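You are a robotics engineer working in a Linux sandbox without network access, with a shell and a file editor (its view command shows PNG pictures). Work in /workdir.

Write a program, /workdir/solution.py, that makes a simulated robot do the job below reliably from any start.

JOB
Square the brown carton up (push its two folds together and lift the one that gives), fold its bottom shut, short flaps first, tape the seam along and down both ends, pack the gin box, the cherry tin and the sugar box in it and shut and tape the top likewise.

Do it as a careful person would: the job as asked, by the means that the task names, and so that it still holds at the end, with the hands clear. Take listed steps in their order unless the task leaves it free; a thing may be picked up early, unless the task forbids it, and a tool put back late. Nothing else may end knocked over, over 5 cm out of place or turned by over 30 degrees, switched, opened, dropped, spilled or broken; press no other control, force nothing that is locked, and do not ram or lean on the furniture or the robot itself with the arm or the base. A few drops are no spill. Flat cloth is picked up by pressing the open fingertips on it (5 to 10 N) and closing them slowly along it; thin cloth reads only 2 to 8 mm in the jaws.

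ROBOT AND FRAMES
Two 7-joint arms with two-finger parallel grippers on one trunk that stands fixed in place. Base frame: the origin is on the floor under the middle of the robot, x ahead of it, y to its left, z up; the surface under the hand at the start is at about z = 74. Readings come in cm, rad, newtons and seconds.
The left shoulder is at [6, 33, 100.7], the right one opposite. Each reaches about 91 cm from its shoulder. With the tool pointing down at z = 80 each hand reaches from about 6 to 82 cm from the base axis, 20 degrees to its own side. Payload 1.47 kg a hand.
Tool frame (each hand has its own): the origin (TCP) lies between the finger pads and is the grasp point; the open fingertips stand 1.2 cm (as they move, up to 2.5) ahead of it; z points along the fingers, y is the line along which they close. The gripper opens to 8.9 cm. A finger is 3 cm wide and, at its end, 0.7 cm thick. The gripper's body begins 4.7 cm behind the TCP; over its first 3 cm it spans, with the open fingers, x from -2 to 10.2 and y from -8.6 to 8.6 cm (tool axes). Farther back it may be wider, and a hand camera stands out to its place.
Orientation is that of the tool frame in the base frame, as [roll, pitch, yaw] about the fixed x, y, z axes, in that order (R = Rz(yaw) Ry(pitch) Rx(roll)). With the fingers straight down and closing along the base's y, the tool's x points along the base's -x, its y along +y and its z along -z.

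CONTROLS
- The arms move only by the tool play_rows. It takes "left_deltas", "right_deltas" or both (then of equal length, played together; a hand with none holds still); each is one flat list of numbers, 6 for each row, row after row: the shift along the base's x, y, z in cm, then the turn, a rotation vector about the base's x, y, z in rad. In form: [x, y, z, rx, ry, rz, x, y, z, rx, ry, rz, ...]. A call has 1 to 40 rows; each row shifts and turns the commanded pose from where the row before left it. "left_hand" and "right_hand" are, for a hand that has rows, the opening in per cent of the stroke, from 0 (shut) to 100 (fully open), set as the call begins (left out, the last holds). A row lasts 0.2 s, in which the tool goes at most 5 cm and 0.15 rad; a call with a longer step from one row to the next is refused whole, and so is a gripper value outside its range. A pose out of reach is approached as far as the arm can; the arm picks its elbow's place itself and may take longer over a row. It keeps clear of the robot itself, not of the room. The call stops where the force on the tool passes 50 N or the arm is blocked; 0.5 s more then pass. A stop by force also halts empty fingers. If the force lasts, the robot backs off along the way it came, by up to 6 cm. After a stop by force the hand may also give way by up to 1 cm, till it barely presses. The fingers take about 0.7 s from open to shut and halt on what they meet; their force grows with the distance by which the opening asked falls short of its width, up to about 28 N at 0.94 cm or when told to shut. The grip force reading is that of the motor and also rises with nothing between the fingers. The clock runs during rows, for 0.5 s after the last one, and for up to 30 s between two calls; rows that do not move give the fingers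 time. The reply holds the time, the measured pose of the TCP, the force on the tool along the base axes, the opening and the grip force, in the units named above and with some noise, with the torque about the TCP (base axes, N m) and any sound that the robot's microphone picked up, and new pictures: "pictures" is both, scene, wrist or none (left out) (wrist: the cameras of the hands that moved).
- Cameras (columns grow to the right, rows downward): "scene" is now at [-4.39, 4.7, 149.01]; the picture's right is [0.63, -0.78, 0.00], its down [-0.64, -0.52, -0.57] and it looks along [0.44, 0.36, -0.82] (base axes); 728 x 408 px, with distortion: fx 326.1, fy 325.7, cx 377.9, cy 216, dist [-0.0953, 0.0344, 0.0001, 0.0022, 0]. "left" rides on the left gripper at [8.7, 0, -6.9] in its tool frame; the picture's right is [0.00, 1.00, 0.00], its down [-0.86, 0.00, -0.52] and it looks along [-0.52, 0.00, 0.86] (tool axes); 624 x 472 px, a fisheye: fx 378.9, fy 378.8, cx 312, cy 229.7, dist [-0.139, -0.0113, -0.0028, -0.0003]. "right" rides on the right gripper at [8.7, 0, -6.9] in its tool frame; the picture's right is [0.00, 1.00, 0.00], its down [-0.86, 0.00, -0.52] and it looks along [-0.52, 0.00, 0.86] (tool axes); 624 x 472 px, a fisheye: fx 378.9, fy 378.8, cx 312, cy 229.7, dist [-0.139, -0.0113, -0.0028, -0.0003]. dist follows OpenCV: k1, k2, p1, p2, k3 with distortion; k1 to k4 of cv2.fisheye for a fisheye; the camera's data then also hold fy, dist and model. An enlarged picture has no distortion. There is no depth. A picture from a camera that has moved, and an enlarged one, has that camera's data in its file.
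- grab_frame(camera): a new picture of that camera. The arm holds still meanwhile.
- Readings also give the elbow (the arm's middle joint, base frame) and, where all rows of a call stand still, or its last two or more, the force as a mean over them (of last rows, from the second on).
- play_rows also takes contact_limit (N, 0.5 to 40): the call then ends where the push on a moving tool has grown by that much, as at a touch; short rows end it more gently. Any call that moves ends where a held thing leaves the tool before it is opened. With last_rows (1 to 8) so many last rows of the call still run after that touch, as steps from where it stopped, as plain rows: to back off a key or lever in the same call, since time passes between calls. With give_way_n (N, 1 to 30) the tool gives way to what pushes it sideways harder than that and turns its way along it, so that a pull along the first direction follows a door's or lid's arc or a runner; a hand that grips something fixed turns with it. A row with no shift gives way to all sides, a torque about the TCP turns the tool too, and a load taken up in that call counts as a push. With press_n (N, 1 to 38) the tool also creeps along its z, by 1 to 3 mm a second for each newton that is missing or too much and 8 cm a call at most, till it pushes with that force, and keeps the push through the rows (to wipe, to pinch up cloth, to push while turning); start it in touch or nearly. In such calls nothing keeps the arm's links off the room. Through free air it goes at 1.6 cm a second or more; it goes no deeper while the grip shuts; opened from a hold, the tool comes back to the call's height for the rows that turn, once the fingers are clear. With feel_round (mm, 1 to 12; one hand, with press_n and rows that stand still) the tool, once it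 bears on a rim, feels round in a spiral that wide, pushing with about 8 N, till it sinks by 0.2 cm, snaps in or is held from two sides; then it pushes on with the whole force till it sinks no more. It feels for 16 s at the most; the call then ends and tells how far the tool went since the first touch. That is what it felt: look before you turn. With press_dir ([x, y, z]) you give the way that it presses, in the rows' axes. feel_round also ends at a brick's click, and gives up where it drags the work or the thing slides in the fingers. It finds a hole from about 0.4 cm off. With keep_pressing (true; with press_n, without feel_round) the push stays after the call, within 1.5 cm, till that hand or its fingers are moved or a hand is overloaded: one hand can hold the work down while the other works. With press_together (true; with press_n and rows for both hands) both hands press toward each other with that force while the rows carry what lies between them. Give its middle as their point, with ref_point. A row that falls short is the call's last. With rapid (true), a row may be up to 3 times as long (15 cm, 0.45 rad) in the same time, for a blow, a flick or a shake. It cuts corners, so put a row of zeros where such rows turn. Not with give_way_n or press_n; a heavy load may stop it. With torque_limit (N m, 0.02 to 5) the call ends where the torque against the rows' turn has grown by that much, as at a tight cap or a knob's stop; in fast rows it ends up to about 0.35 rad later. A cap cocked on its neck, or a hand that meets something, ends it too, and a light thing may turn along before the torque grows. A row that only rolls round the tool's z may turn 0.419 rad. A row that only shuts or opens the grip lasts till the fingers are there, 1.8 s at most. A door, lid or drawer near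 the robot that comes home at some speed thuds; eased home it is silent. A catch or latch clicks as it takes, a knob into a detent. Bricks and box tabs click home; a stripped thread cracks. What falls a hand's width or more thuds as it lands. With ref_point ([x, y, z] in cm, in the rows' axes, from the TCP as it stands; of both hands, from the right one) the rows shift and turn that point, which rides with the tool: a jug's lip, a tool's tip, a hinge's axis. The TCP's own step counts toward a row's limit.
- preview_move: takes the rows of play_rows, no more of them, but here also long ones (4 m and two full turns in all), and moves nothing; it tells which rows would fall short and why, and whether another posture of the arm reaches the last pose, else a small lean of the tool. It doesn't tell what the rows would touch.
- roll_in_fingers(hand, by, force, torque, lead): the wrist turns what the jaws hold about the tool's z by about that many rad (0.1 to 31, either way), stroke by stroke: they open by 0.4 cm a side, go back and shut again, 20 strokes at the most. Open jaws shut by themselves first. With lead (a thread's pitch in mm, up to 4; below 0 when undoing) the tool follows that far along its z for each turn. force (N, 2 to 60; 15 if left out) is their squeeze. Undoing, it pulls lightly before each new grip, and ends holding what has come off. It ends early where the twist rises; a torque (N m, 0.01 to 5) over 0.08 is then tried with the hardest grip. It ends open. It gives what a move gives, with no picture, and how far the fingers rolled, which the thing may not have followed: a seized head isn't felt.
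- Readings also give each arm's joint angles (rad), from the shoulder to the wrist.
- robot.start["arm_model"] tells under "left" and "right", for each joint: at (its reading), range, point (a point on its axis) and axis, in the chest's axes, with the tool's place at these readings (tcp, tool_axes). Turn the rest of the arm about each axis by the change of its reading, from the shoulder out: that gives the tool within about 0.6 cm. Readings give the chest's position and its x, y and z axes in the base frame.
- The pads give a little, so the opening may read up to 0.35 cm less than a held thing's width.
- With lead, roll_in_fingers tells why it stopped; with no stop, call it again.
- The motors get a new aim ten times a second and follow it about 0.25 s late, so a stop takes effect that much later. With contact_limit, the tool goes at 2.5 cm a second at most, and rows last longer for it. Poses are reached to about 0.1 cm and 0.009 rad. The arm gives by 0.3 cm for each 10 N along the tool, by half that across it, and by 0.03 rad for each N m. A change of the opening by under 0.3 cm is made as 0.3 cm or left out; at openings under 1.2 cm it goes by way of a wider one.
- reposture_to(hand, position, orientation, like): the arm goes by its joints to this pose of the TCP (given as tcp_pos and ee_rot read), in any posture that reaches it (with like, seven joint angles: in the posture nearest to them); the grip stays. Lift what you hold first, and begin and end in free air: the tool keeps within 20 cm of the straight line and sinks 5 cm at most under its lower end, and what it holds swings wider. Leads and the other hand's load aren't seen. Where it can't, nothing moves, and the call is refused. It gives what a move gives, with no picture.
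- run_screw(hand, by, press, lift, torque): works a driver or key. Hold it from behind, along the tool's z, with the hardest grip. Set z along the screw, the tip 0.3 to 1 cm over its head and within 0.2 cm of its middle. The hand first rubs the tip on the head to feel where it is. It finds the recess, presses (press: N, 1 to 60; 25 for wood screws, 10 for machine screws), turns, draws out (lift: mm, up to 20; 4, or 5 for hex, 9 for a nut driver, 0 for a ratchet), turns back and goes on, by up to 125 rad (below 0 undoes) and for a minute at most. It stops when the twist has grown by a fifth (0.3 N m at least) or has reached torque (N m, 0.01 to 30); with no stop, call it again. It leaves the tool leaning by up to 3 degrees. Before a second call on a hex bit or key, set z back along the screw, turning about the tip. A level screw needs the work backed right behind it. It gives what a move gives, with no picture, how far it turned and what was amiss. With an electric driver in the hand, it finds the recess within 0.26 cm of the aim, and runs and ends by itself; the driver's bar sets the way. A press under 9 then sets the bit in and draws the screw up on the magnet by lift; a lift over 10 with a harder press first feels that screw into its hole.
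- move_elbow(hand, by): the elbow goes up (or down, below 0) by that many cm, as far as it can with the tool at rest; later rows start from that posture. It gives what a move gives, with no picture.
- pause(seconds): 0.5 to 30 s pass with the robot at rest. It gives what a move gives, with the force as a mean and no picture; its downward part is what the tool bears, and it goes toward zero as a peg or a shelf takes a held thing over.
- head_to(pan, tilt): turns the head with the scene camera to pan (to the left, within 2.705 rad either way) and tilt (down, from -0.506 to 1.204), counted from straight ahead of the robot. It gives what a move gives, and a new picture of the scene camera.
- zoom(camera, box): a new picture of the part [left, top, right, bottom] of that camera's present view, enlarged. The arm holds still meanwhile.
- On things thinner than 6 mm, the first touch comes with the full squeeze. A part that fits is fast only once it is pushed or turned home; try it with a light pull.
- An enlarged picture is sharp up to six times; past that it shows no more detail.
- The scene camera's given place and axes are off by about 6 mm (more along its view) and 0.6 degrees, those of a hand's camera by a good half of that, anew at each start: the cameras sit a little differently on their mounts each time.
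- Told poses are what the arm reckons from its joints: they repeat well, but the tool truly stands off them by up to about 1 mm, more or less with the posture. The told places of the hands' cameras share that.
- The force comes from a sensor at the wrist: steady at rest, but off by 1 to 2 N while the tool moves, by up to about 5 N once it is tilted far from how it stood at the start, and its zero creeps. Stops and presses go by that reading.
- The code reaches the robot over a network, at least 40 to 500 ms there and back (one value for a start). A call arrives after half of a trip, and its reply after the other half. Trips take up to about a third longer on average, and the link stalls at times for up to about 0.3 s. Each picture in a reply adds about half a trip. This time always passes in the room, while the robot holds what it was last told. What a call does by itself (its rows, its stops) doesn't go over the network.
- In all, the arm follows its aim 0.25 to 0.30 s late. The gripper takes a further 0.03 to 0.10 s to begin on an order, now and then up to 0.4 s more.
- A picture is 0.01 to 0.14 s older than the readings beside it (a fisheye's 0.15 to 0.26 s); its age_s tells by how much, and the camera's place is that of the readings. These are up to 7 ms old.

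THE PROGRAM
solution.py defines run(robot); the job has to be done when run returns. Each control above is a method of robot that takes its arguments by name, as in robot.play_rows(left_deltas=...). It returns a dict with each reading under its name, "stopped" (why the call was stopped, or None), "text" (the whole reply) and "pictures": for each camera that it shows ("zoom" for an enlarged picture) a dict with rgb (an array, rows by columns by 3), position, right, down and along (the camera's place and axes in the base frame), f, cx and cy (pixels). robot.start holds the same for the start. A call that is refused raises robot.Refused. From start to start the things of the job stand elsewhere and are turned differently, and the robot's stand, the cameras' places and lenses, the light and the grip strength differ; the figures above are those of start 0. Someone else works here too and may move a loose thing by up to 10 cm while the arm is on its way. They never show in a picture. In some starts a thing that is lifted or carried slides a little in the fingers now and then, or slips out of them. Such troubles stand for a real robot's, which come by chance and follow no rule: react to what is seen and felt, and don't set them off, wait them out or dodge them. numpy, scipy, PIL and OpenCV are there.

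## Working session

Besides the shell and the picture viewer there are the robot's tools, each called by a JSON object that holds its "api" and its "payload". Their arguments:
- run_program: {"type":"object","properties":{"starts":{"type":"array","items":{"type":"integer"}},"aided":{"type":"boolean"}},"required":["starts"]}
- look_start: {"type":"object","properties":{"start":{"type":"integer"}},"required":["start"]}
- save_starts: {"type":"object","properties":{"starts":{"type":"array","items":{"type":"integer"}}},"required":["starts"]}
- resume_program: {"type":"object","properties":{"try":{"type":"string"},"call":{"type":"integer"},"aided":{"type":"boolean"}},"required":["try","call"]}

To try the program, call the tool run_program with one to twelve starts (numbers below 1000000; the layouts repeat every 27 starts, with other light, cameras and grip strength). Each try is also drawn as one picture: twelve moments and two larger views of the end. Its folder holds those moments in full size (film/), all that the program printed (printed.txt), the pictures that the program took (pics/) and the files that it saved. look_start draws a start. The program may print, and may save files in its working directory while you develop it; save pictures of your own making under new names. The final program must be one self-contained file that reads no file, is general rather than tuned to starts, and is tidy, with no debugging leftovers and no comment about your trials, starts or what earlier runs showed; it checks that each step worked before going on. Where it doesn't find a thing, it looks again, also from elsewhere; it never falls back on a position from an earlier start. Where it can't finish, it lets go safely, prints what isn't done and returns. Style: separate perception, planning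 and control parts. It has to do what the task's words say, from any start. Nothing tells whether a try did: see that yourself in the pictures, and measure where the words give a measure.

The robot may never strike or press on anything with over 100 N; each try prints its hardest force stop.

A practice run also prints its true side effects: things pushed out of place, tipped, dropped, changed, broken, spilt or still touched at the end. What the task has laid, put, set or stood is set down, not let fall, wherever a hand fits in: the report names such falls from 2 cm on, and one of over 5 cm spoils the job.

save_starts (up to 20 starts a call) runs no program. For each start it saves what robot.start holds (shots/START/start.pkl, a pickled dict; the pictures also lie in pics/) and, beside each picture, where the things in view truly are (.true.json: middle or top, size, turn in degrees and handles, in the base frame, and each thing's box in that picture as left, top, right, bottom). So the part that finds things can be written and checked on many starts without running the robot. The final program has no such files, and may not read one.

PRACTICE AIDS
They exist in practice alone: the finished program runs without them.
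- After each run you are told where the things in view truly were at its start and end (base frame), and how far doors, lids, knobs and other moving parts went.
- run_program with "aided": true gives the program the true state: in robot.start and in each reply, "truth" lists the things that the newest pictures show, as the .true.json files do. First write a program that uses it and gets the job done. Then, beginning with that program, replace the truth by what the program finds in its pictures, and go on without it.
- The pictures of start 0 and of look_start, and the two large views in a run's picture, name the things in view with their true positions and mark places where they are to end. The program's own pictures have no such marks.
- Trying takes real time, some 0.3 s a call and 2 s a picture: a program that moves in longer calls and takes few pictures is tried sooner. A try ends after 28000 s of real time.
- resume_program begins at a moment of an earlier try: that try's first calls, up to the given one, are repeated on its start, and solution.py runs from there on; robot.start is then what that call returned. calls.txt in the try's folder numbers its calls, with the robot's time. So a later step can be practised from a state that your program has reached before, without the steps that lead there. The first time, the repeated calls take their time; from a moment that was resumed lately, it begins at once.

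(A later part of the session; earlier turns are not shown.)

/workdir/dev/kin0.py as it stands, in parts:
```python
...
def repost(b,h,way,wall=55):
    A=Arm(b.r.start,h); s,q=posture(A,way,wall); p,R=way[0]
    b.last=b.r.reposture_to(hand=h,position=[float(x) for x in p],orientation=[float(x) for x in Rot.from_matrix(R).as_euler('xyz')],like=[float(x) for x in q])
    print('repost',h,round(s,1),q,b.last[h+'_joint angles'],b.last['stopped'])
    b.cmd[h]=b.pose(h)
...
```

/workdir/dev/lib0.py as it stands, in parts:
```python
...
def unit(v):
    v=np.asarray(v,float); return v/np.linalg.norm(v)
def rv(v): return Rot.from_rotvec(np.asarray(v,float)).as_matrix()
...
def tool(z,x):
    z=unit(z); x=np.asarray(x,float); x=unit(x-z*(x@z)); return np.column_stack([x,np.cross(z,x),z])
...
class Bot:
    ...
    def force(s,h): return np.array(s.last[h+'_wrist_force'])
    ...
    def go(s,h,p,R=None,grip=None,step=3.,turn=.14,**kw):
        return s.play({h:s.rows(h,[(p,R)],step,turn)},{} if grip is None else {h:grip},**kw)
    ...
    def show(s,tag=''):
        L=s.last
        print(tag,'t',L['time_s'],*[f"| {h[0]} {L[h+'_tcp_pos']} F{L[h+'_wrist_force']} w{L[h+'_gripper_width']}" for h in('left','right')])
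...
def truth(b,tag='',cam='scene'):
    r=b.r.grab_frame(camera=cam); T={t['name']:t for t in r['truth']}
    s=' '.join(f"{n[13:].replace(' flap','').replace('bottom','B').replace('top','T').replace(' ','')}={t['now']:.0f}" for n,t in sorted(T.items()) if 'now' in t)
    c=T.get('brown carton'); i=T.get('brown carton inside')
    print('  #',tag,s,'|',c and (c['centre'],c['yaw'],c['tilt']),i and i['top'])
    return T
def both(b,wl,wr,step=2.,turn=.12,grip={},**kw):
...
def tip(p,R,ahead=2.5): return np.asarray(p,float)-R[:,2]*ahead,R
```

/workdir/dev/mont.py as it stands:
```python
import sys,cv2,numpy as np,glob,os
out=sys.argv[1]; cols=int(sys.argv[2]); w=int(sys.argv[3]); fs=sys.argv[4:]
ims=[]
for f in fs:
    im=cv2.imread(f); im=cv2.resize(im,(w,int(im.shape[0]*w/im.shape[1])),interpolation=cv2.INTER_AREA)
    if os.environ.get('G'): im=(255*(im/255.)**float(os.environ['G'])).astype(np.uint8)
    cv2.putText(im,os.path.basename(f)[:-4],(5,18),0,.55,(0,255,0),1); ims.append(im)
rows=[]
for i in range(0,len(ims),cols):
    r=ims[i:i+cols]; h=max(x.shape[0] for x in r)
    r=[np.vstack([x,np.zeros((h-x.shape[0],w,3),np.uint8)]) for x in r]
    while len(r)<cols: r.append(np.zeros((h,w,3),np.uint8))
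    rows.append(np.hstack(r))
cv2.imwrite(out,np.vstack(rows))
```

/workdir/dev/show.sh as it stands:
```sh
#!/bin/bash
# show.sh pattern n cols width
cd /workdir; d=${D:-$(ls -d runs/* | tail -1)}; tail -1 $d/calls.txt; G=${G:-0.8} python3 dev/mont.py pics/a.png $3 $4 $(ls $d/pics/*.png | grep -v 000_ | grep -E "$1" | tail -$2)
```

View /workdir/runs/009_start20/film.png

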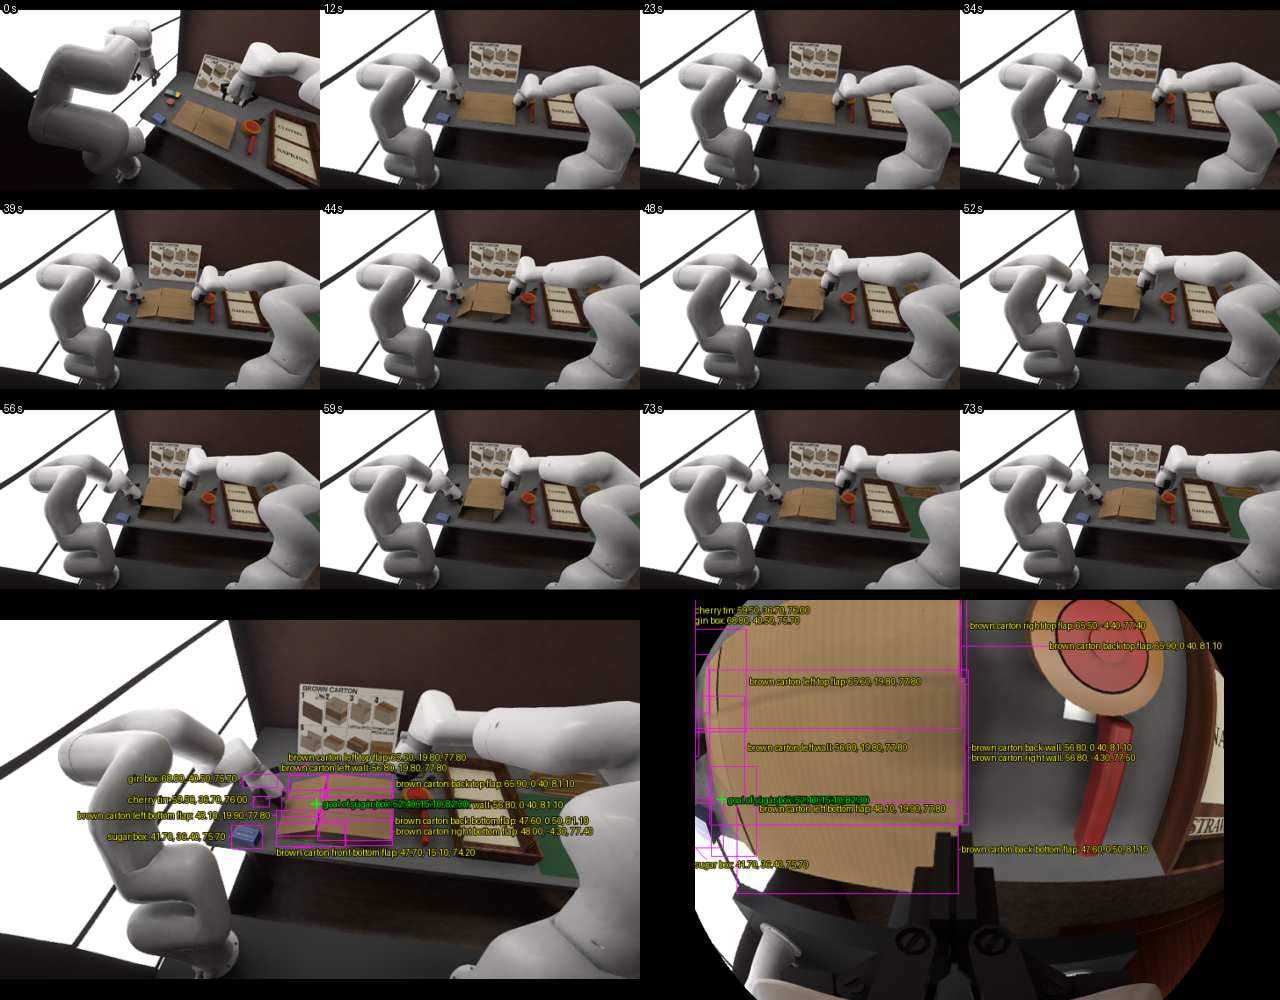

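```bash
cd /workdir/dev; cat > e1.py <<'E'
def run(robot):
    b=Bot(robot)
    e=np.array([0,-1.,0]); a=np.cross(Z,e)
    pl,Rl=b.cmd['left']; tl=pl+Rl[:,2]*2.5
    p0=b.cmd['right'][0].copy(); f0=np.radians(78)
    b.show(); truth(b)
    for deg in(85,92,100,108,116,124,130):
        f=np.radians(deg)
        R=tool(-Z+e*np.tan(np.radians(deg-60)),a)
        both(b,[tip(tl+Z*.1,R)],[(p0+16*(e*(np.cos(f)-np.cos(f0))+Z*(np.sin(f)-np.sin(f0))),None)],step=.6); b.show(deg); truth(b)
    for deg in(120,110,100,90,80,70,60):
        f=np.radians(deg)
        b.go('right',p0+16*(e*(np.cos(f)-np.cos(f0))+Z*(np.sin(f)-np.sin(f0))),step=.6); b.show(deg); truth(b)
    robot.pause(seconds=10); truth(b)
E
cat lib0.py kin0.py e1.py > ../solution.py
```

```text
(no output)
```

{"api": "resume_program", "payload": {"try": "runs/009_start20", "call": 41, "aided": true}}

```text
start 20: the program ran to its end; ended at 93 s after 31 calls; force stops 0; side effects: kit carton back is still touched; pressed on wall light b with the arm or base; picture: runs/016_start20/film.png
truly, at the start (base frame, cm): brown carton middle [56.8, 16.0, 74.2], turned -90.0 degrees; gin box middle [68.8, 40.5, 75.7], turned -85.0 degrees; brown carton inside top [52.3, 16.0, 82.3], turned -90.0 degrees; cherry tin middle [59.5, 36.7, 76.0], turned -126.0 degrees; sugar box middle [41.7, 36.4, 75.7], turned 83.0 degrees; brown carton back wall middle [56.8, 0.0, 75.1], turned to 178.0 degrees (shut 90.0, open 0.0); brown carton back bottom flap middle [47.7, 0.0, 75.1], turned to 0.0 degrees (shut 90.0, open 0.0); brown carton back top flap middle [65.9, 0.0, 75.1], turned to 0.0 degrees (shut 90.0, open 0.0); red tape gun middle [61.7, -21.8, 76.9], turned -2.0 degrees; brown carton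 front bottom flap middle [47.7, 16.0, 74.2], turned to 0.0 degrees (shut 90.0, open 0.0); brown carton left wall middle [56.8, 20.0, 74.8], turned to 2.0 degrees (shut 90.0, open 0.0); brown carton left bottom flap middle [48.1, 20.0, 74.8], turned to 0.0 degrees (shut 90.0, open 0.0); brown carton front top flap middle [65.9, 16.0, 74.2], turned to 0.0 degrees (shut 90.0, open 0.0); brown carton left top flap middle [65.5, 20.0, 74.8], turned to 0.0 degrees (shut 90.0, open 0.0)
truly, at the end (base frame, cm): brown carton middle [58.5, 14.8, 74.2], turned -94.0 degrees; gin box middle [68.8, 40.5, 75.7], turned -85.0 degrees; brown carton inside top [54.1, 15.1, 82.3], turned -94.0 degrees; cherry tin middle [60.1, 37.4, 76.0], turned -124.0 degrees; sugar box middle [41.7, 36.4, 75.7], turned 83.0 degrees; brown carton left wall middle [59.0, 22.0, 80.8], turned to 51.7 degrees (shut 90.0, open 0.0); brown carton left bottom flap middle [50.3, 22.6, 80.8], turned to 0.0 degrees (shut 90.0, open 0.0); brown carton right wall middle [57.3, -2.2, 80.5], turned to 51.7 degrees (shut 90.0, open 0.0); brown carton back wall middle [57.8, 4.9, 87.1], turned to 128.3 degrees (shut 90.0, open 0.0); brown carton left top flap middle [67.8, 21.4, 80.8], turned to 0.0 degrees (shut 90.0, open 0.0); brown carton right bottom flap middle [48.6, -1.6, 80.5], turned to -0.0 degrees (shut 90.0, open 0.0); brown carton right top flap middle [66.0, -2.9, 80.5], turned to -0.0 degrees (shut 90.0, open 0.0); brown carton back bottom flap middle [48.7, 5.6, 87.1], turned to 0.0 degrees (shut 90.0, open 0.0); brown carton back top flap middle [66.9, 4.3, 87.1], turned to 0.0 degrees (shut 90.0, open 0.0); brown carton front bottom flap middle [49.4, 15.5, 74.2], turned to 0.3 degrees (shut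 90.0, open 0.0); brown carton front top flap middle [67.6, 14.2, 74.2], turned to 0.3 degrees (shut 90.0, open 0.0)
truly, parts that move: brown carton back wall turns from 90 (shut) to 0 (open) degrees: 178 at the start, 45 to 178 on the way, 128.3 at the end; brown carton back bottom flap turns from 90 (shut) to 0 (open) degrees: 0 at the start, 0 to 0 on the way, 0 at the end; brown carton back top flap turns from 90 (shut) to 0 (open) degrees: 0 at the start, 0 to 0 on the way, 0 at the end; brown carton front bottom flap turns from 90 (shut) to 0 (open) degrees: 0 at the start, 0 to 0.3 on the way, 0.3 at the end; brown carton left wall turns from 90 (shut) to 0 (open) degrees: 2 at the start, 2 to 135 on the way, 51.7 at the end; brown carton left bottom flap turns from 90 (shut) to 0 (open) degrees: 0 at the start, 0 to 0 on the way, 0 at the end; brown carton front top flap turns from 90 (shut) to 0 (open) degrees: 0 at the start, 0 to 0.3 on the way, 0.3 at the end; brown carton left top flap turns from 90 (shut) to 0 (open) degrees: 0 at the start, 0 to 0 on the way, 0 at the end
ightT=0 rightwall=130 | ([57.2, 11.1, 76.0], -91.0, 9) None
STOP stopped in row 3 (left hand): the arm was blocked (forearm on something outside); the commanded
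130 t 66.3 | l [57.97, 28.45, 79.33] F[-0.3, 2.0, -1.0] w0.0 | r [56.99, 6.94, 90.37] F[0.1, -2.7, -0.3] w0.0
  #  backB=0 backT=0 backwall=47 frontB=0 frontT=0 leftB=0 leftT=0 leftwall=133 rightB=-0 rightT=0 rightwall=133 | ([57.3, 11.0, 76.3], -91.0, 10) None
120 t 68.4 | l [58.08, 29.7, 79.31] F[0.7, 14.1, -3.0] w0.0 | r [57.46, 8.81, 90.13] F[-1.6, -15.6, 9.0] w0.0
  #  backB=0 backT=0 backwall=45 frontB=0 frontT=0 leftB=0 leftT=0 leftwall=135 rightB=-0 rightT=0 rightwall=135 | ([57.4, 11.3, 76.3], -91.0, 10) [52.9, 10.0, 84.4]
110 t 70.6 | l [57.96, 28.49, 79.27] F[-0.4, -0.1, -1.4] w0.0 | r [56.91, 7.35, 91.11] F[-0.3, -0.2, 2.5] w0.0
  #  backB=0 backT=0 backwall=55 frontB=0 frontT=0 leftB=0 leftT=0 leftwall=125 rightB=-0 rightT=0 rightwall=125 | ([57.2, 10.0, 75.1], -91.0, 5) [52.7, 9.5, 83.3]
100 t 72.8 | l [57.96, 28.48, 79.3] F[-0.8, -0.6, -0.3] w0.0 | r [56.87, 4.75, 91.97] F[-0.7, 1.4, 4.2] w0.0
  #  backB=0 backT=0 backwall=68 frontB=0 frontT=0 leftB=0 leftT=0 leftwall=112 rightB=-0 rightT=0 rightwall=112 | ([57.2, 9.4, 74.2], -92.0, 0) [52.8, 9.5, 82.3]
90 t 75.0 | l [57.94, 28.49, 79.3] F[-0.7, -0.6, -0.3] w0.0 | r [56.84, 2.2, 92.74] F[-2.8, 2.1, 10.5] w0.0
  #  backB=0 backT=0 backwall=77 frontB=0 frontT=0 leftB=0 leftT=0 leftwall=103 rightB=-0 rightT=0 rightwall=103 | ([57.2, 9.3, 74.2], -92.0, 0) [52.8, 9.4, 82.4]
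80 t 77.2 | l [57.93, 28.49, 79.32] F[-0.8, -0.5, -0.2] w0.0 | r [56.82, -0.49, 93.1] F[-6.4, 1.0, 19.2] w0.0
  #  backB=0 backT=0 backwall=87 frontB=0 frontT=0 leftB=0 leftT=0 leftwall=93 rightB=-0 rightT=0 rightwall=93 | ([57.3, 9.3, 74.2], -91.0, 0) [52.8, 9.4, 82.4]
70 t 79.4 | l [57.93, 28.48, 79.36] F[-0.6, -0.6, -0.3] w0.0 | r [56.96, -3.44, 92.97] F[-9.9, -3.5, 28.1] w0.0
  #  backB=0 backT=0 backwall=98 frontB=0 frontT=0 leftB=0 leftT=0 leftwall=82 rightB=-0 rightT=0 rightwall=82 | ([57.5, 9.4, 74.2], -92.0, 0) [53.1, 9.5, 82.4]
60 t 81.6 | l [57.97, 28.45, 79.31] F[-0.5, -0.4, -0.2] w0.0 | r [56.92, -6.29, 89.71] F[0.1, -0.5, 0.3] w0.0
  #  backB=0 backT=0 backwall=128 frontB=0 frontT=0 leftB=0 leftT=0 leftwall=52 rightB=-0 rightT=0 rightwall=52 | ([58.5, 14.8, 74.2], -94.0, 0) [54.1, 15.1, 82.3]
  #  backB=0 backT=0 backwall=128 frontB=0 frontT=0 leftB=0 leftT=0 leftwall=52 rightB=-0 rightT=-0 rightwall=52 | ([58.5, 14.8, 74.2], -94.0, 0) [54.1, 15.1, 82.3]
```

```bash
cd /workdir; cat runs/016_start20/printed.txt | cut -c1-200; dev/show.sh scene 15 4 400
```

```text
 t 50.3 | l [56.89, 29.07, 76.64] F[-0.8, 3.1, 1.2] w0.0 | r [56.92, -1.52, 91.52] F[0.8, -4.3, 4.0] w0.0
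  #  backB=0 backT=0 backwall=102 frontB=0 frontT=0 leftB=0 leftT=0 leftwall=78 rightB=-0 rightT=-0 rightwall=78 | ([56.9, 15.1, 74.2], -90.0, 0) [52.5, 15.1, 82.3]
85 t 52.3 | l [57.01, 29.28, 76.84] F[0.4, 5.1, 3.4] w0.0 | r [56.99, 0.36, 91.86] F[-0.2, -5.2, 5.2] w0.0
  #  backB=0 backT=0 backwall=91 frontB=0 frontT=0 leftB=0 leftT=0 leftwall=89 rightB=-0 rightT=-0 rightwall=89 | ([57.1, 14.1, 74.3], -90.0, 0) [52.6, 14.0, 82.4]
92 t 54.2 | l [57.13, 29.24, 77.38] F[-4.9, -0.4, 17.2] w0.0 | r [56.9, 2.36, 91.74] F[0.2, -3.3, 2.5] w0.0
  #  backB=0 backT=0 backwall=78 frontB=0 frontT=0 leftB=0 leftT=0 leftwall=102 rightB=-0 rightT=-0 rightwall=102 | ([57.0, 13.1, 74.7], -91.0, 3) [52.6, 12.8, 82.9]
100 t 56.2 | l [57.27, 29.3, 78.01] F[-9.8, -4.1, 35.5] w0.0 | r [56.7, 4.53, 91.34] F[0.3, -3.2, 0.0] w0.0
  #  backB=0 backT=0 backwall=65 frontB=0 frontT=0 leftB=0 leftT=0 leftwall=115 rightB=-0 rightT=-0 rightwall=115 | ([57.1, 12.4, 75.5], -91.0, 5) None
STOP stopped in row 3 (left hand): the arm was blocked (hand on something outside); the commanded po
108 t 58.1 | l [57.59, 29.32, 78.23] F[-0.3, 2.5, -1.6] w0.0 | r [56.91, 5.06, 91.04] F[-0.1, -3.1, -0.2] w0.0
  #  backB=0 backT=0 backwall=60 frontB=0 frontT=0 leftB=0 leftT=0 leftwall=120 rightB=-0 rightT=-0 rightwall=120 | ([57.1, 12.1, 75.6], -91.0, 6) None
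STOP stopped in row 3 (left hand): the arm was blocked (forearm on something outside); the commanded
116 t 60.8 | l [57.73, 28.7, 78.59] F[-0.5, 1.1, -1.2] w0.0 | r [56.87, 5.3, 90.98] F[-0.1, -2.1, 0.3] w0.0
  #  backB=0 backT=0 backwall=56 frontB=0 frontT=0 leftB=0 leftT=0 leftwall=124 rightB=-0 rightT=0 rightwall=124 | ([57.1, 11.0, 75.6], -91.0, 7) None
STOP stopped in row 5 (left hand): the arm was blocked (forearm on something outside); the commanded
124 t 63.6 | l [57.75, 28.83, 78.87] F[-0.4, 0.4, -1.1] w0.0 | r [56.91, 6.81, 90.55] F[-0.5, -3.0, 0.4] w0.0
  #  backB=0 backT=0 backwall=50 frontB=0 frontT=0 leftB=0 leftT=0 leftwall=130 rightB=-0 rightT=0 rightwall=130 | ([57.2, 11.1, 76.0], -91.0, 9) None
STOP stopped in row 3 (left hand): the arm was blocked (forearm on something outside); the commanded
130 t 66.3 | l [57.97, 28.45, 79.33] F[-0.3, 2.0, -1.0] w0.0 | r [56.99, 6.94, 90.37] F[0.1, -2.7, -0.3] w0.0
  #  backB=0 backT=0 backwall=47 frontB=0 frontT=0 leftB=0 leftT=0 leftwall=133 rightB=-0 rightT=0 rightwall=133 | ([57.3, 11.0, 76.3], -91.0, 10) None
120 t 68.4 | l [58.08, 29.7, 79.31] F[0.7, 14.1, -3.0] w0.0 | r [57.46, 8.81, 90.13] F[-1.6, -15.6, 9.0] w0.0
  #  backB=0 backT=0 backwall=45 frontB=0 frontT=0 leftB=0 leftT=0 leftwall=135 rightB=-0 rightT=0 rightwall=135 | ([57.4, 11.3, 76.3], -91.0, 10) [52.9, 10.0, 84.4]
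110 t 70.6 | l [57.96, 28.49, 79.27] F[-0.4, -0.1, -1.4] w0.0 | r [56.91, 7.35, 91.11] F[-0.3, -0.2, 2.5] w0.0
  #  backB=0 backT=0 backwall=55 frontB=0 frontT=0 leftB=0 leftT=0 leftwall=125 rightB=-0 rightT=0 rightwall=125 | ([57.2, 10.0, 75.1], -91.0, 5) [52.7, 9.5, 83.3]
100 t 72.8 | l [57.96, 28.48, 79.3] F[-0.8, -0.6, -0.3] w0.0 | r [56.87, 4.75, 91.97] F[-0.7, 1.4, 4.2] w0.0
  #  backB=0 backT=0 backwall=68 frontB=0 frontT=0 leftB=0 leftT=0 leftwall=112 rightB=-0 rightT=0 rightwall=112 | ([57.2, 9.4, 74.2], -92.0, 0) [52.8, 9.5, 82.3]
90 t 75.0 | l [57.94, 28.49, 79.3] F[-0.7, -0.6, -0.3] w0.0 | r [56.84, 2.2, 92.74] F[-2.8, 2.1, 10.5] w0.0
  #  backB=0 backT=0 backwall=77 frontB=0 frontT=0 leftB=0 leftT=0 leftwall=103 rightB=-0 rightT=0 rightwall=103 | ([57.2, 9.3, 74.2], -92.0, 0) [52.8, 9.4, 82.4]
80 t 77.2 | l [57.93, 28.49, 79.32] F[-0.8, -0.5, -0.2] w0.0 | r [56.82, -0.49, 93.1] F[-6.4, 1.0, 19.2] w0.0
  #  backB=0 backT=0 backwall=87 frontB=0 frontT=0 leftB=0 leftT=0 leftwall=93 rightB=-0 rightT=0 rightwall=93 | ([57.3, 9.3, 74.2], -91.0, 0) [52.8, 9.4, 82.4]
70 t 79.4 | l [57.93, 28.48, 79.36] F[-0.6, -0.6, -0.3] w0.0 | r [56.96, -3.44, 92.97] F[-9.9, -3.5, 28.1] w0.0
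  #  backB=0 backT=0 backwall=98 frontB=0 frontT=0 leftB=0 leftT=0 leftwall=82 rightB=-0 rightT=0 rightwall=82 | ([57.5, 9.4, 74.2], -92.0, 0) [53.1, 9.5, 82.4]
60 t 81.6 | l [57.97, 28.45, 79.31] F[-0.5, -0.4, -0.2] w0.0 | r [56.92, -6.29, 89.71] F[0.1, -0.5, 0.3] w0.0
  #  backB=0 backT=0 backwall=128 frontB=0 frontT=0 leftB=0 leftT=0 leftwall=52 rightB=-0 rightT=0 rightwall=52 | ([58.5, 14.8, 74.2], -94.0, 0) [54.1, 15.1, 82.3]
  #  backB=0 backT=0 backwall=128 frontB=0 frontT=0 leftB=0 leftT=0 leftwall=52 rightB=-0 rightT=-0 rightwall=52 | ([58.5, 14.8, 74.2], -94.0, 0) [54.1, 15.1, 82.3]
72 93.0 s grab_frame
```

View /workdir/pics/a.png

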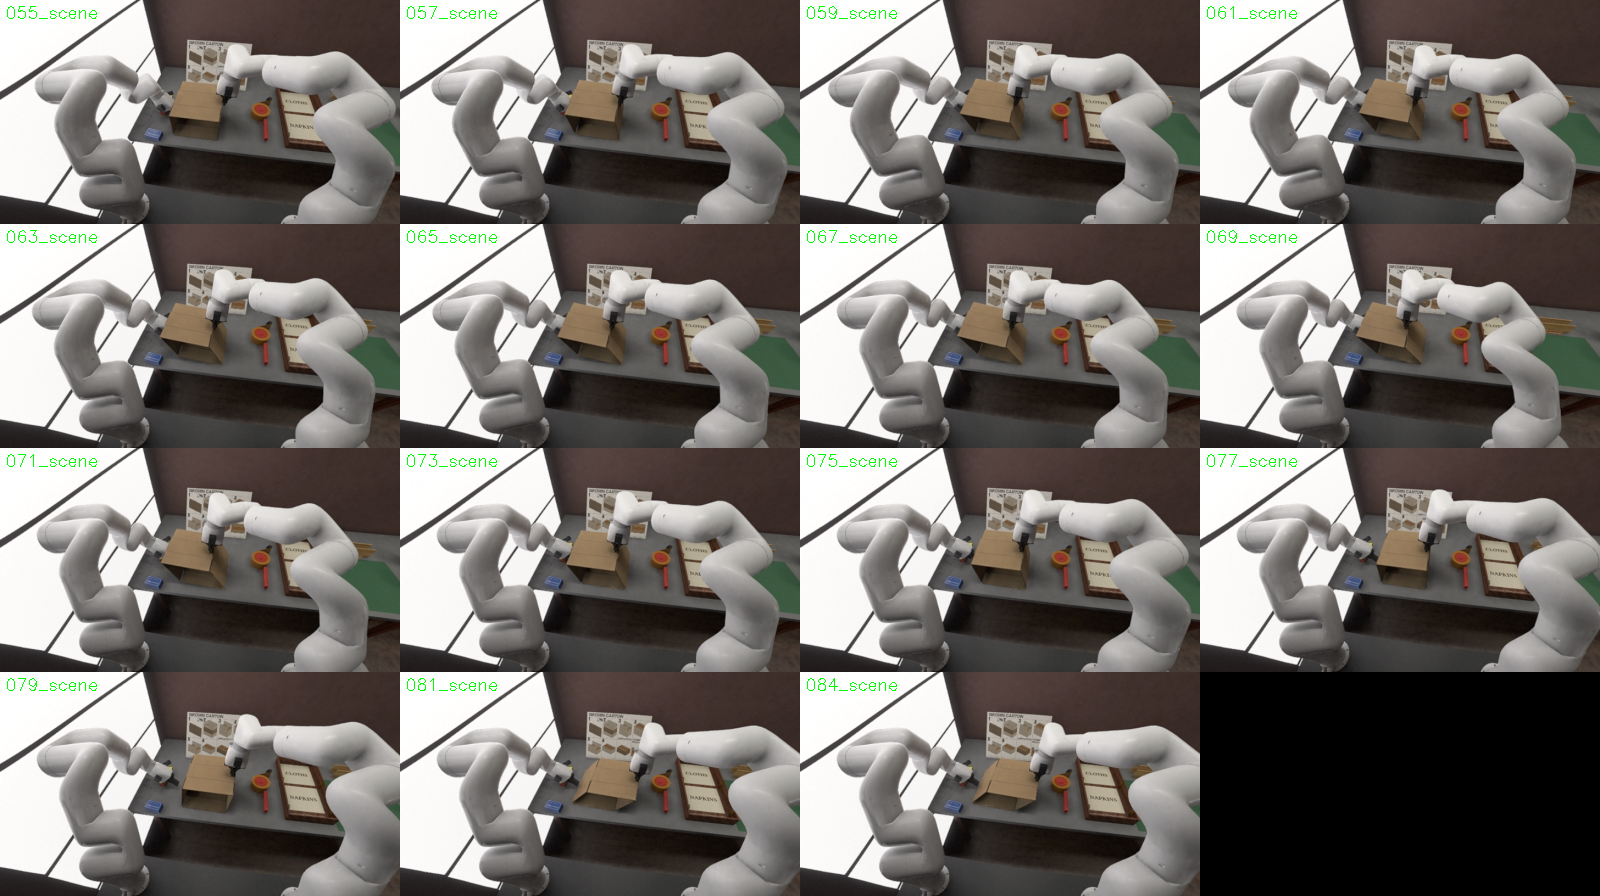

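```bash
cd /workdir; sed -n '50,62p' runs/016_start20/calls.txt; cd dev; cat > e1.py <<'E'
def run(robot):
    b=Bot(robot)
    e=np.array([0,-1.,0]); a=np.cross(Z,e)
    b.show(); truth(b)
    for k in range(7):
        b.go('right',b.cmd['right'][0]+e*1.5+Z*1.6,step=.6); b.show(k); truth(b)
    robot.pause(seconds=10); truth(b)
    robot.pause(seconds=30); truth(b)
E
cat lib0.py kin0.py e1.py > ../solution.py
```

```text
50 58.4 s grab_frame
51 60.8 s play_rows
52 61.0 s grab_frame
53 63.6 s play_rows
54 63.9 s grab_frame
55 66.3 s play_rows
56 66.5 s grab_frame
57 68.4 s play_rows
58 68.7 s grab_frame
59 70.6 s play_rows
60 70.8 s grab_frame
61 72.8 s play_rows
62 73.0 s grab_frame
```

{"api": "resume_program", "payload": {"try": "runs/016_start20", "call": 57, "aided": true}}

```text
start 20: the program ran to its end; ended at 125 s after 19 calls; force stops 0; side effects: pressed on wall light b with the arm or base; picture: runs/017_start20/film.png
truly, at the start (base frame, cm): brown carton middle [56.8, 16.0, 74.2], turned -90.0 degrees; gin box middle [68.8, 40.5, 75.7], turned -85.0 degrees; brown carton inside top [52.3, 16.0, 82.3], turned -90.0 degrees; cherry tin middle [59.5, 36.7, 76.0], turned -126.0 degrees; sugar box middle [41.7, 36.4, 75.7], turned 83.0 degrees; brown carton back wall middle [56.8, 0.0, 75.1], turned to 178.0 degrees (shut 90.0, open 0.0); brown carton back bottom flap middle [47.7, 0.0, 75.1], turned to 0.0 degrees (shut 90.0, open 0.0); brown carton back top flap middle [65.9, 0.0, 75.1], turned to 0.0 degrees (shut 90.0, open 0.0); red tape gun middle [61.7, -21.8, 76.9], turned -2.0 degrees; brown carton front bottom flap middle [47.7, 16.0, 74.2], turned to 0.0 degrees (shut 90.0, open 0.0); brown carton left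 wall middle [56.8, 20.0, 74.8], turned to 2.0 degrees (shut 90.0, open 0.0); brown carton left bottom flap middle [48.1, 20.0, 74.8], turned to 0.0 degrees (shut 90.0, open 0.0); brown carton front top flap middle [65.9, 16.0, 74.2], turned to 0.0 degrees (shut 90.0, open 0.0); brown carton left top flap middle [65.5, 20.0, 74.8], turned to 0.0 degrees (shut 90.0, open 0.0)
truly, at the end (base frame, cm): brown carton middle [57.2, 11.0, 74.2], turned -92.0 degrees; gin box middle [68.8, 40.5, 75.7], turned -85.0 degrees; cherry tin middle [60.1, 37.4, 76.0], turned -124.0 degrees; sugar box middle [41.7, 36.4, 75.7], turned 83.0 degrees; brown carton left wall middle [57.5, 23.1, 82.4], turned to 89.6 degrees (shut 90.0, open 0.0); brown carton left top flap middle [66.3, 22.9, 82.4], turned to 0.0 degrees (shut 90.0, open 0.0); brown carton left bottom flap middle [48.8, 23.4, 82.4], turned to 0.0 degrees (shut 90.0, open 0.0); brown carton back wall middle [57.2, 10.9, 90.5], turned to 90.4 degrees (shut 90.0, open 0.0); brown carton back top flap middle [66.3, 10.6, 90.5], turned to 0.0 degrees (shut 90.0, open 0.0); brown carton back bottom flap middle [48.0, 11.2, 90.5], turned to 0.0 degrees (shut 90.0, open 0.0); brown carton right wall middle [56.8, -1.2, 82.4], turned to 89.6 degrees (shut 90.0, open 0.0); brown carton front top flap middle [66.3, 10.7, 74.2], turned to 0.0 degrees (shut 90.0, open 0.0); brown carton front bottom flap middle [48.0, 11.3, 74.2], turned to 0.3 degrees (shut 90.0, open 0.0); brown carton right top flap middle [65.6, -1.5, 82.3], turned to 0.0 degrees (shut 90.0, open 0.0); brown carton right bottom flap middle [48.1, -1.0, 82.3], turned to -0.0 degrees (shut 90.0, open 0.0); red tape gun middle [61.7, -21.8, 76.9], turned -2.0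 degrees
truly, parts that move: brown carton back wall turns from 90 (shut) to 0 (open) degrees: 178 at the start, 45 to 178 on the way, 90.4 at the end; brown carton back bottom flap turns from 90 (shut) to 0 (open) degrees: 0 at the start, 0 to 0 on the way, 0 at the end; brown carton back top flap turns from 90 (shut) to 0 (open) degrees: 0 at the start, 0 to 0 on the way, 0 at the end; brown carton front bottom flap turns from 90 (shut) to 0 (open) degrees: 0 at the start, 0 to 0.3 on the way, 0.3 at the end; brown carton left wall turns from 90 (shut) to 0 (open) degrees: 2 at the start, 2 to 135 on the way, 89.6 at the end; brown carton left bottom flap turns from 90 (shut) to 0 (open) degrees: 0 at the start, 0 to 0 on the way, 0 at the end; brown carton front top flap turns from 90 (shut) to 0 (open) degrees: 0 at the start, 0 to 0 on the way, 0 at the end; brown carton left top flap turns from 90 (shut) to 0 (open) degrees: 0 at the start, 0 to 0 on the way, 0 at the end
 t 68.4 | l [58.07, 29.7, 79.3] F[0.7, 14.1, -3.0] w0.0 | r [57.46, 8.83, 90.13] F[-1.6, -15.6, 9.0] w0.0
  #  backB=0 backT=0 backwall=45 frontB=0 leftB=0 leftT=0 leftwall=135 rightB=-0 rightT=0 rightwall=135 | ([57.4, 11.3, 76.3], -91.0, 10) [52.9, 10.0, 84.4]
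0 t 70.4 | l [57.97, 28.46, 79.28] F[-0.4, -0.1, -1.4] w0.0 | r [56.93, 8.38, 91.4] F[-0.5, -0.7, 1.0] w0.0
  #  backB=0 backT=0 backwall=55 frontB=0 leftB=0 leftT=0 leftwall=125 rightB=-0 rightT=0 rightwall=125 | ([57.2, 10.8, 75.6], -92.0, 7) None
1 t 72.4 | l [57.98, 28.45, 79.31] F[-0.5, -0.7, -0.4] w0.0 | r [56.89, 6.82, 92.97] F[0.1, -0.1, 0.3] w0.0
  #  backB=0 backT=0 backwall=81 frontB=0 leftB=0 leftT=0 leftwall=99 rightB=-0 rightT=0 rightwall=99 | ([57.2, 11.0, 74.2], -92.0, 0) None
2 t 74.5 | l [57.97, 28.45, 79.3] F[-0.5, -0.9, -0.2] w0.0 | r [56.95, 5.29, 94.6] F[-0.2, -0.2, 0.1] w0.0
  #  backB=0 backT=0 backwall=90 frontB=0 leftB=0 leftT=0 leftwall=90 rightB=-0 rightT=0 rightwall=90 | ([57.2, 11.0, 74.2], -92.0, 0) None
3 t 76.4 | l [57.97, 28.45, 79.3] F[-0.6, -0.6, -0.3] w0.0 | r [56.99, 3.74, 96.19] F[-0.1, -0.1, 0.1] w0.0
  #  backB=0 backT=0 backwall=90 frontB=0 leftB=0 leftT=0 leftwall=90 rightB=-0 rightT=0 rightwall=90 | ([57.2, 11.0, 74.2], -92.0, 0) None
4 t 78.3 | l [57.97, 28.45, 79.3] F[-0.6, -0.7, -0.2] w0.0 | r [56.95, 2.28, 97.71] F[-0.1, -0.2, 0.0] w0.0
  #  backB=0 backT=0 backwall=90 frontB=0 leftB=0 leftT=0 leftwall=90 rightB=-0 rightT=0 rightwall=90 | ([57.2, 11.0, 74.2], -92.0, 0) None
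5 t 80.3 | l [57.97, 28.46, 79.3] F[-0.5, -0.7, -0.2] w0.0 | r [56.92, 0.75, 99.39] F[-0.1, -0.2, 0.1] w0.0
  #  backB=0 backT=0 backwall=90 frontB=0 leftB=0 leftT=0 leftwall=90 rightB=-0 rightT=0 rightwall=90 | ([57.2, 11.0, 74.2], -92.0, 0) None
6 t 82.3 | l [57.97, 28.45, 79.3] F[-0.5, -0.7, -0.2] w0.0 | r [56.93, -0.8, 101.0] F[-0.3, -0.2, 0.1] w0.0
  #  backB=0 backT=0 backwall=90 frontB=0 leftB=0 leftT=0 leftwall=90 rightB=-0 rightT=0 rightwall=90 | ([57.2, 11.0, 74.2], -92.0, 0) None
  #  backB=0 backT=0 backwall=90 frontB=0 leftB=0 leftT=0 leftwall=90 rightB=-0 rightT=0 rightwall=90 | ([57.2, 11.0, 74.2], -92.0, 0) None
  #  backB=0 backT=0 backwall=90 frontB=0 leftB=0 leftT=0 leftwall=90 rightB=-0 rightT=0 rightwall=90 | ([57.2, 11.0, 74.2], -92.0, 0) None
```

```bash
cd /workdir
tail -1 runs/017_start20/calls.txt; cd dev; cat > e1.py <<'E'
X=np.array([1.,0,0]); Y=np.array([0,1.,0])
def clamp_pose(C,n,half,d,lean=20,ahead=1.7):
    # n: outward normal of wall, d: approach direction in wall plane
    l=np.radians(lean); R=tool(d*np.cos(l)-n*np.sin(l),n)
    return C+n*half+R[:,0]*1.0-R[:,2]*ahead,R
def carry(b,C0,C1,w,n=12,**kw):
    way={h:[(C0+(C1-C0)*k/n+rv(w*k/n)@(b.cmd[h][0]-C0),rv(w*k/n)@b.cmd[h][1]) for k in range(1,n+1)] for h in b.cmd}
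    return both(b,way['left'],way['right'],**kw)
def squeeze(b,n,F=8):
    for i in range(12):
        f=(b.force('left')-b.force('right'))@n/2
        if f>F-1: return True
        d=.5 if f<1.5 else (F-f)/16
        both(b,[(b.cmd['left'][0]-n*d,None)],[(b.cmd['right'][0]+n*d,None)],step=.3); b.show('sq')
def run(robot):
    b=Bot(robot)
    T=truth(b)
    L=np.array(T['brown carton left wall']['centre']); Rr=np.array(T['brown carton right wall']['centre'])
    C=(L+Rr)/2; n=unit((L-Rr)*[1,1,0]); a=np.cross(n,Z)
    b.go('left',b.cmd['left'][0]+[0,0,10]); b.go('left',b.cmd['left'][0]+[-5,-5,12],tool(-Z,X))
    def dirn(p): return a*np.sin(np.radians(p))-Z*np.cos(np.radians(p))
    C1=np.array([52,5,74+13.05+.3])
    for h,s in(('left',1),('right',-1)):
        way=[clamp_pose(C+Z*18,n*s,15,dirn(60)),clamp_pose(C,n*s,12.2,dirn(60)),clamp_pose(C1+Z*4,n*s,12.2,dirn(15)),clamp_pose(C1,n*s,12.2,dirn(-30))]
        repost(b,h,way,52)
    both(b,[clamp_pose(C,n,14.2,dirn(60))],[clamp_pose(C,-n,14.2,dirn(60))],grip={'left':60,'right':60},step=3); b.show(); truth(b)
    squeeze(b,n); truth(b)
    robot.grab_frame(camera='left'); robot.grab_frame(camera='right')
    Cm=np.r_[C1[:2],91]
    carry(b,C,Cm,np.zeros(3),1); b.show(); truth(b)
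    carry(b,Cm,Cm,n*np.pi/4,6); b.show(); truth(b)
    carry(b,Cm,Cm,n*np.pi/4,6); b.show(); truth(b)
    carry(b,Cm,C1,np.zeros(3),1,step=1); b.show(); truth(b)
    both(b,[(b.cmd['left'][0]+n*3,None)],[(b.cmd['right'][0]-n*3,None)],step=.5); b.show(); truth(b)
E
cat lib0.py kin0.py e1.py > ../solution.py
```

```text
76 124.8 s grab_frame
```

{"api": "resume_program", "payload": {"try": "runs/017_start20", "call": 72, "aided": true}}

```text
start 20: the program ran to its end; ended at 117 s after 24 calls; force stops 0; side effects: pressed on wall light b with the arm or base; picture: runs/018_start20/film.png
truly, at the start (base frame, cm): brown carton middle [56.8, 16.0, 74.2], turned -90.0 degrees; gin box middle [68.8, 40.5, 75.7], turned -85.0 degrees; brown carton inside top [52.3, 16.0, 82.3], turned -90.0 degrees; cherry tin middle [59.5, 36.7, 76.0], turned -126.0 degrees; sugar box middle [41.7, 36.4, 75.7], turned 83.0 degrees; brown carton back wall middle [56.8, 0.0, 75.1], turned to 178.0 degrees (shut 90.0, open 0.0); brown carton back bottom flap middle [47.7, 0.0, 75.1], turned to 0.0 degrees (shut 90.0, open 0.0); brown carton back top flap middle [65.9, 0.0, 75.1], turned to 0.0 degrees (shut 90.0, open 0.0); red tape gun middle [61.7, -21.8, 76.9], turned -2.0 degrees; brown carton front bottom flap middle [47.7, 16.0, 74.2], turned to 0.0 degrees (shut 90.0, open 0.0); brown carton left wall middle [56.8, 20.0, 74.8], turned to 2.0 degrees (shut 90.0, open 0.0); brown carton left bottom flap middle [48.1, 20.0, 74.8], turned to 0.0 degrees (shut 90.0, open 0.0); brown carton front top flap middle [65.9, 16.0, 74.2], turned to 0.0 degrees (shut 90.0, open 0.0); brown carton left top flap middle [65.5, 20.0, 74.8], turned to 0.0 degrees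 (shut 90.0, open 0.0)
truly, at the end (base frame, cm): brown carton middle [43.8, 5.2, 87.1], turned -91.0 degrees; gin box middle [68.8, 40.5, 75.7], turned -85.0 degrees; cherry tin middle [60.1, 37.4, 76.0], turned -124.0 degrees; sugar box middle [41.7, 36.4, 75.7], turned 83.0 degrees; brown carton left wall middle [52.3, 17.2, 87.1], turned to 89.7 degrees (shut 90.0, open 0.0); brown carton right wall middle [51.7, -7.2, 87.1], turned to 89.7 degrees (shut 90.0, open 0.0); brown carton left bottom flap middle [52.3, 17.1, 95.9], turned to 1.4 degrees (shut 90.0, open 0.0); brown carton right bottom flap middle [51.7, -7.1, 95.9], turned to 1.4 degrees (shut 90.0, open 0.0); brown carton right top flap middle [51.7, -7.2, 78.4], turned to 0.0 degrees (shut 90.0, open 0.0); brown carton left top flap middle [52.3, 17.2, 78.4], turned to 0.0 degrees (shut 90.0, open 0.0); brown carton back wall middle [60.2, 4.8, 87.1], turned to 90.3 degrees (shut 90.0, open 0.0); red tape gun middle [61.7, -21.8, 76.9], turned -2.0 degrees; brown carton back bottom flap middle [60.2, 4.8, 96.3], turned to 0.0 degrees (shut 90.0, open 0.0); brown carton front bottom flap middle [43.8, 5.2, 96.3], turned to 0.3 degrees (shut 90.0, open 0.0); brown carton back top flap middle [60.2, 4.8, 78.0], turned to 0.2 degrees (shut 90.0, open 0.0); brown carton front top flap middle [43.8, 5.2, 78.0], turned to 0.1 degrees (shut 90.0, open 0.0)
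truly, parts that move: brown carton back wall turns from 90 (shut) to 0 (open) degrees: 178 at the start, 45 to 178 on the way, 90.3 at the end; brown carton back bottom flap turns from 90 (shut) to 0 (open) degrees: 0 at the start, 0 to 0 on the way, 0 at the end; brown carton back top flap turns from 90 (shut) to 0 (open) degrees: 0 at the start, 0 to 0.3 on the way, 0.2 at the end; brown carton front bottom flap turns from 90 (shut) to 0 (open) degrees: 0 at the start, 0 to 0.3 on the way, 0.3 at the end; brown carton left wall turns from 90 (shut) to 0 (open) degrees: 2 at the start, 2 to 135 on the way, 89.7 at the end; brown carton left bottom flap turns from 90 (shut) to 0 (open) degrees: 0 at the start, 0 to 3.7 on the way, 1.4 at the end; brown carton front top flap turns from 90 (shut) to 0 (open) degrees: 0 at the start, 0 to 0.1 on the way, 0.1 at the end; brown carton left top flap turns from 90 (shut) to 0 (open) degrees: 0 at the start, 0 to 0 on the way, 0 at the end
T=0 leftB=0 leftT=0 leftwall=90 rightB=-0 rightT=0 rightwall=90 | ([57.2, 11.0, 74.2], -92.0, 0) None
repost left 12.5 [ 0.4  -0.26 -0.27  2.44  1.99  0.25 -0.44] [0.349, -0.253, -0.23, 2.445, 1.998, 0.262, -0.443] None
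repost right 11.4 [ 1.39  0.06 -0.72  2.48  0.54 -0.5   1.46] [1.208, 0.047, -0.522, 2.48, 0.572, -0.504, 1.428] None
 t 96.4 | l [56.55, 26.71, 83.03] F[-1.0, -0.3, -0.4] w5.33 | r [55.67, -4.83, 82.99] F[0.7, -1.3, -0.4] w5.33
  #  backB=0 backT=0 backwall=90 frontB=0 frontT=0 leftB=0 leftT=0 leftwall=90 rightB=-0 rightT=0 rightwall=90 | ([57.2, 11.0, 74.2], -92.0, 0) None
sq t 98.0 | l [56.47, 26.17, 83.03] F[-0.7, -0.1, -0.2] w5.33 | r [55.72, -4.25, 83.05] F[0.7, -1.2, -0.1] w5.33
sq t 99.2 | l [56.44, 25.65, 83.04] F[-1.3, 0.1, -0.9] w5.33 | r [55.67, -3.77, 83.08] F[0.7, -1.8, -0.4] w5.33
sq t 100.5 | l [56.42, 25.47, 83.03] F[-0.7, 4.3, -0.8] w5.33 | r [55.75, -3.54, 83.08] F[0.1, -5.6, 0.1] w5.33
sq t 101.4 | l [56.42, 25.45, 83.03] F[-0.5, 6.9, -0.6] w5.33 | r [55.82, -3.53, 83.06] F[-0.4, -8.6, 0.8] w5.33
  #  backB=0 backT=0 backwall=90 frontB=0 frontT=0 leftB=3 leftT=0 leftwall=90 rightB=4 rightT=0 rightwall=90 | ([57.3, 10.9, 74.2], -91.0, 0) None
 t 104.6 | l [51.21, 19.47, 91.46] F[-0.5, 8.1, -0.9] w5.33 | r [50.6, -9.53, 91.45] F[-0.1, -9.4, -0.8] w5.33
  #  backB=0 backT=0 backwall=90 frontB=0 frontT=0 leftB=4 leftT=0 leftwall=90 rightB=4 rightT=0 rightwall=90 | ([52.0, 4.9, 82.6], -91.0, 0) None
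 t 108.2 | l [52.06, 19.51, 92.17] F[0.0, 8.2, -0.7] w5.36 | r [51.46, -9.49, 92.16] F[0.0, -8.9, -0.4] w5.36
  #  backB=0 backT=0 backwall=90 frontB=0 frontT=0 leftB=3 leftT=0 leftwall=90 rightB=4 rightT=0 rightwall=90 | ([46.2, 5.2, 85.1], -91.0, 46) [49.0, 5.1, 94.0]
 t 111.8 | l [52.94, 19.5, 92.06] F[-0.4, 7.0, -0.1] w5.33 | r [52.36, -9.51, 92.03] F[0.0, -7.4, 0.1] w5.33
  #  backB=0 backT=0 backwall=90 frontB=0 frontT=0 leftB=3 leftT=0 leftwall=90 rightB=3 rightT=0 rightwall=90 | ([43.8, 5.2, 91.0], -91.0, 91) None
 t 113.7 | l [52.98, 19.49, 88.46] F[-0.6, 7.5, 1.3] w5.36 | r [52.45, -9.56, 88.41] F[-0.2, -8.5, 0.5] w5.33
  #  backB=0 backT=0 backwall=91 frontB=0 frontT=0 leftB=3 leftT=0 leftwall=90 rightB=3 rightT=0 rightwall=89 | ([43.8, 5.2, 87.3], -91.0, 91) None
 t 116.2 | l [53.05, 22.06, 88.43] F[-0.7, -0.9, -0.2] w5.33 | r [52.22, -12.04, 88.43] F[-0.4, 0.1, 0.7] w5.33
  #  backB=0 backT=0 backwall=90 frontB=0 frontT=0 leftB=1 leftT=0 leftwall=90 rightB=1 rightT=0 rightwall=90 | ([43.8, 5.2, 87.1], -91.0, 90) None
```

```bash
cd /workdir; dev/show.sh . 11 4 400
```

```text
96 116.5 s grab_frame
```

View /workdir/pics/a.png

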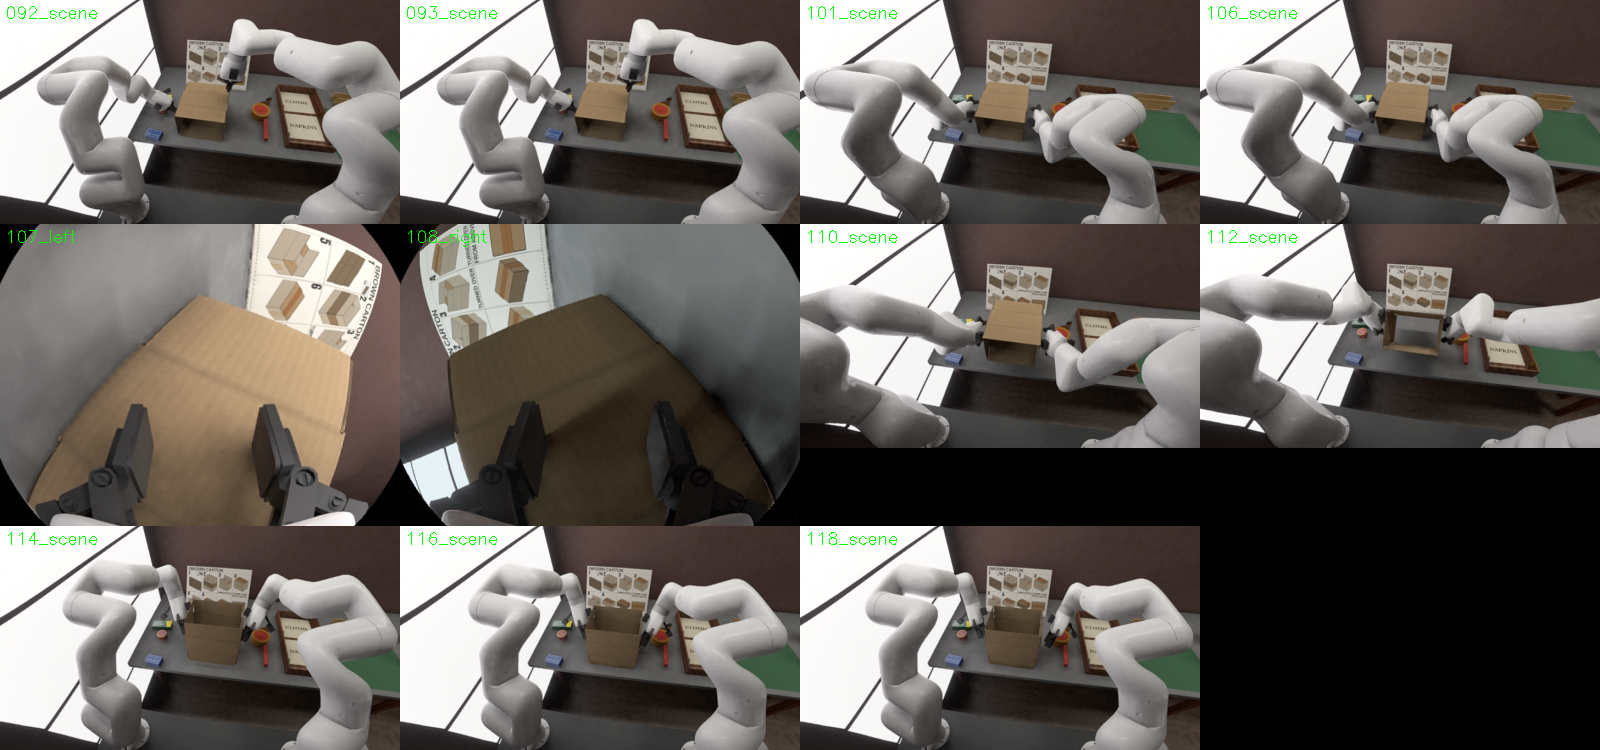

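```bash
cd /workdir/dev; python3 - <<'E'
s=open('e1.py').read()
i=s.index('def run')
open('lib1.py','w').write(s[:i])
E
cat > mk.sh <<'E'
cd /workdir/dev; cat lib0.py kin0.py lib1.py ${1:-e1.py} > ../solution.py
E
chmod +x mk.sh
cat > e1.py <<'E'
def run(robot):
    b=Bot(robot)
    T=truth(b)
    L=np.array(T['brown carton left wall']['centre']); Rr=np.array(T['brown carton right wall']['centre'])
    C=(L+Rr)/2; n=unit((L-Rr)*[1,1,0]); a=np.cross(n,Z)
    print(T['brown carton left bottom flap'],T['brown carton back bottom flap'])
    def P(s,deg,r=6.):
        f=np.radians(deg); H=C+n*s*12.2+Z*4.7
        d=Z*np.cos(f)-n*s*np.sin(f); o=Z*np.sin(f)+n*s*np.cos(f)
        R=tool(-Z-n*s*.15,n*s)
        return tip(H+d*r+o*.2+n*s*1.1,R)
    both(b,[(P(1,-20)[0],P(1,-20)[1])],[P(-1,-20)],grip={'left':0,'right':0})
    for deg in(15,30,60,90,105,120,135,145):
        both(b,[P(1,deg)],[P(-1,deg)],step=.8); b.show(deg); truth(b)
    for k in range(4):
        both(b,[(b.cmd['left'][0]+Z*2.5,None)],[(b.cmd['right'][0]+Z*2.5,None)],step=.8); b.show(k); truth(b)
    both(b,[(b.cmd['left'][0]+Z*8+n*4,None)],[(b.cmd['right'][0]+Z*8-n*4,None)],step=2); truth(b)
    robot.pause(seconds=10); truth(b)
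E
./mk.sh
```

```text
(no output)
```

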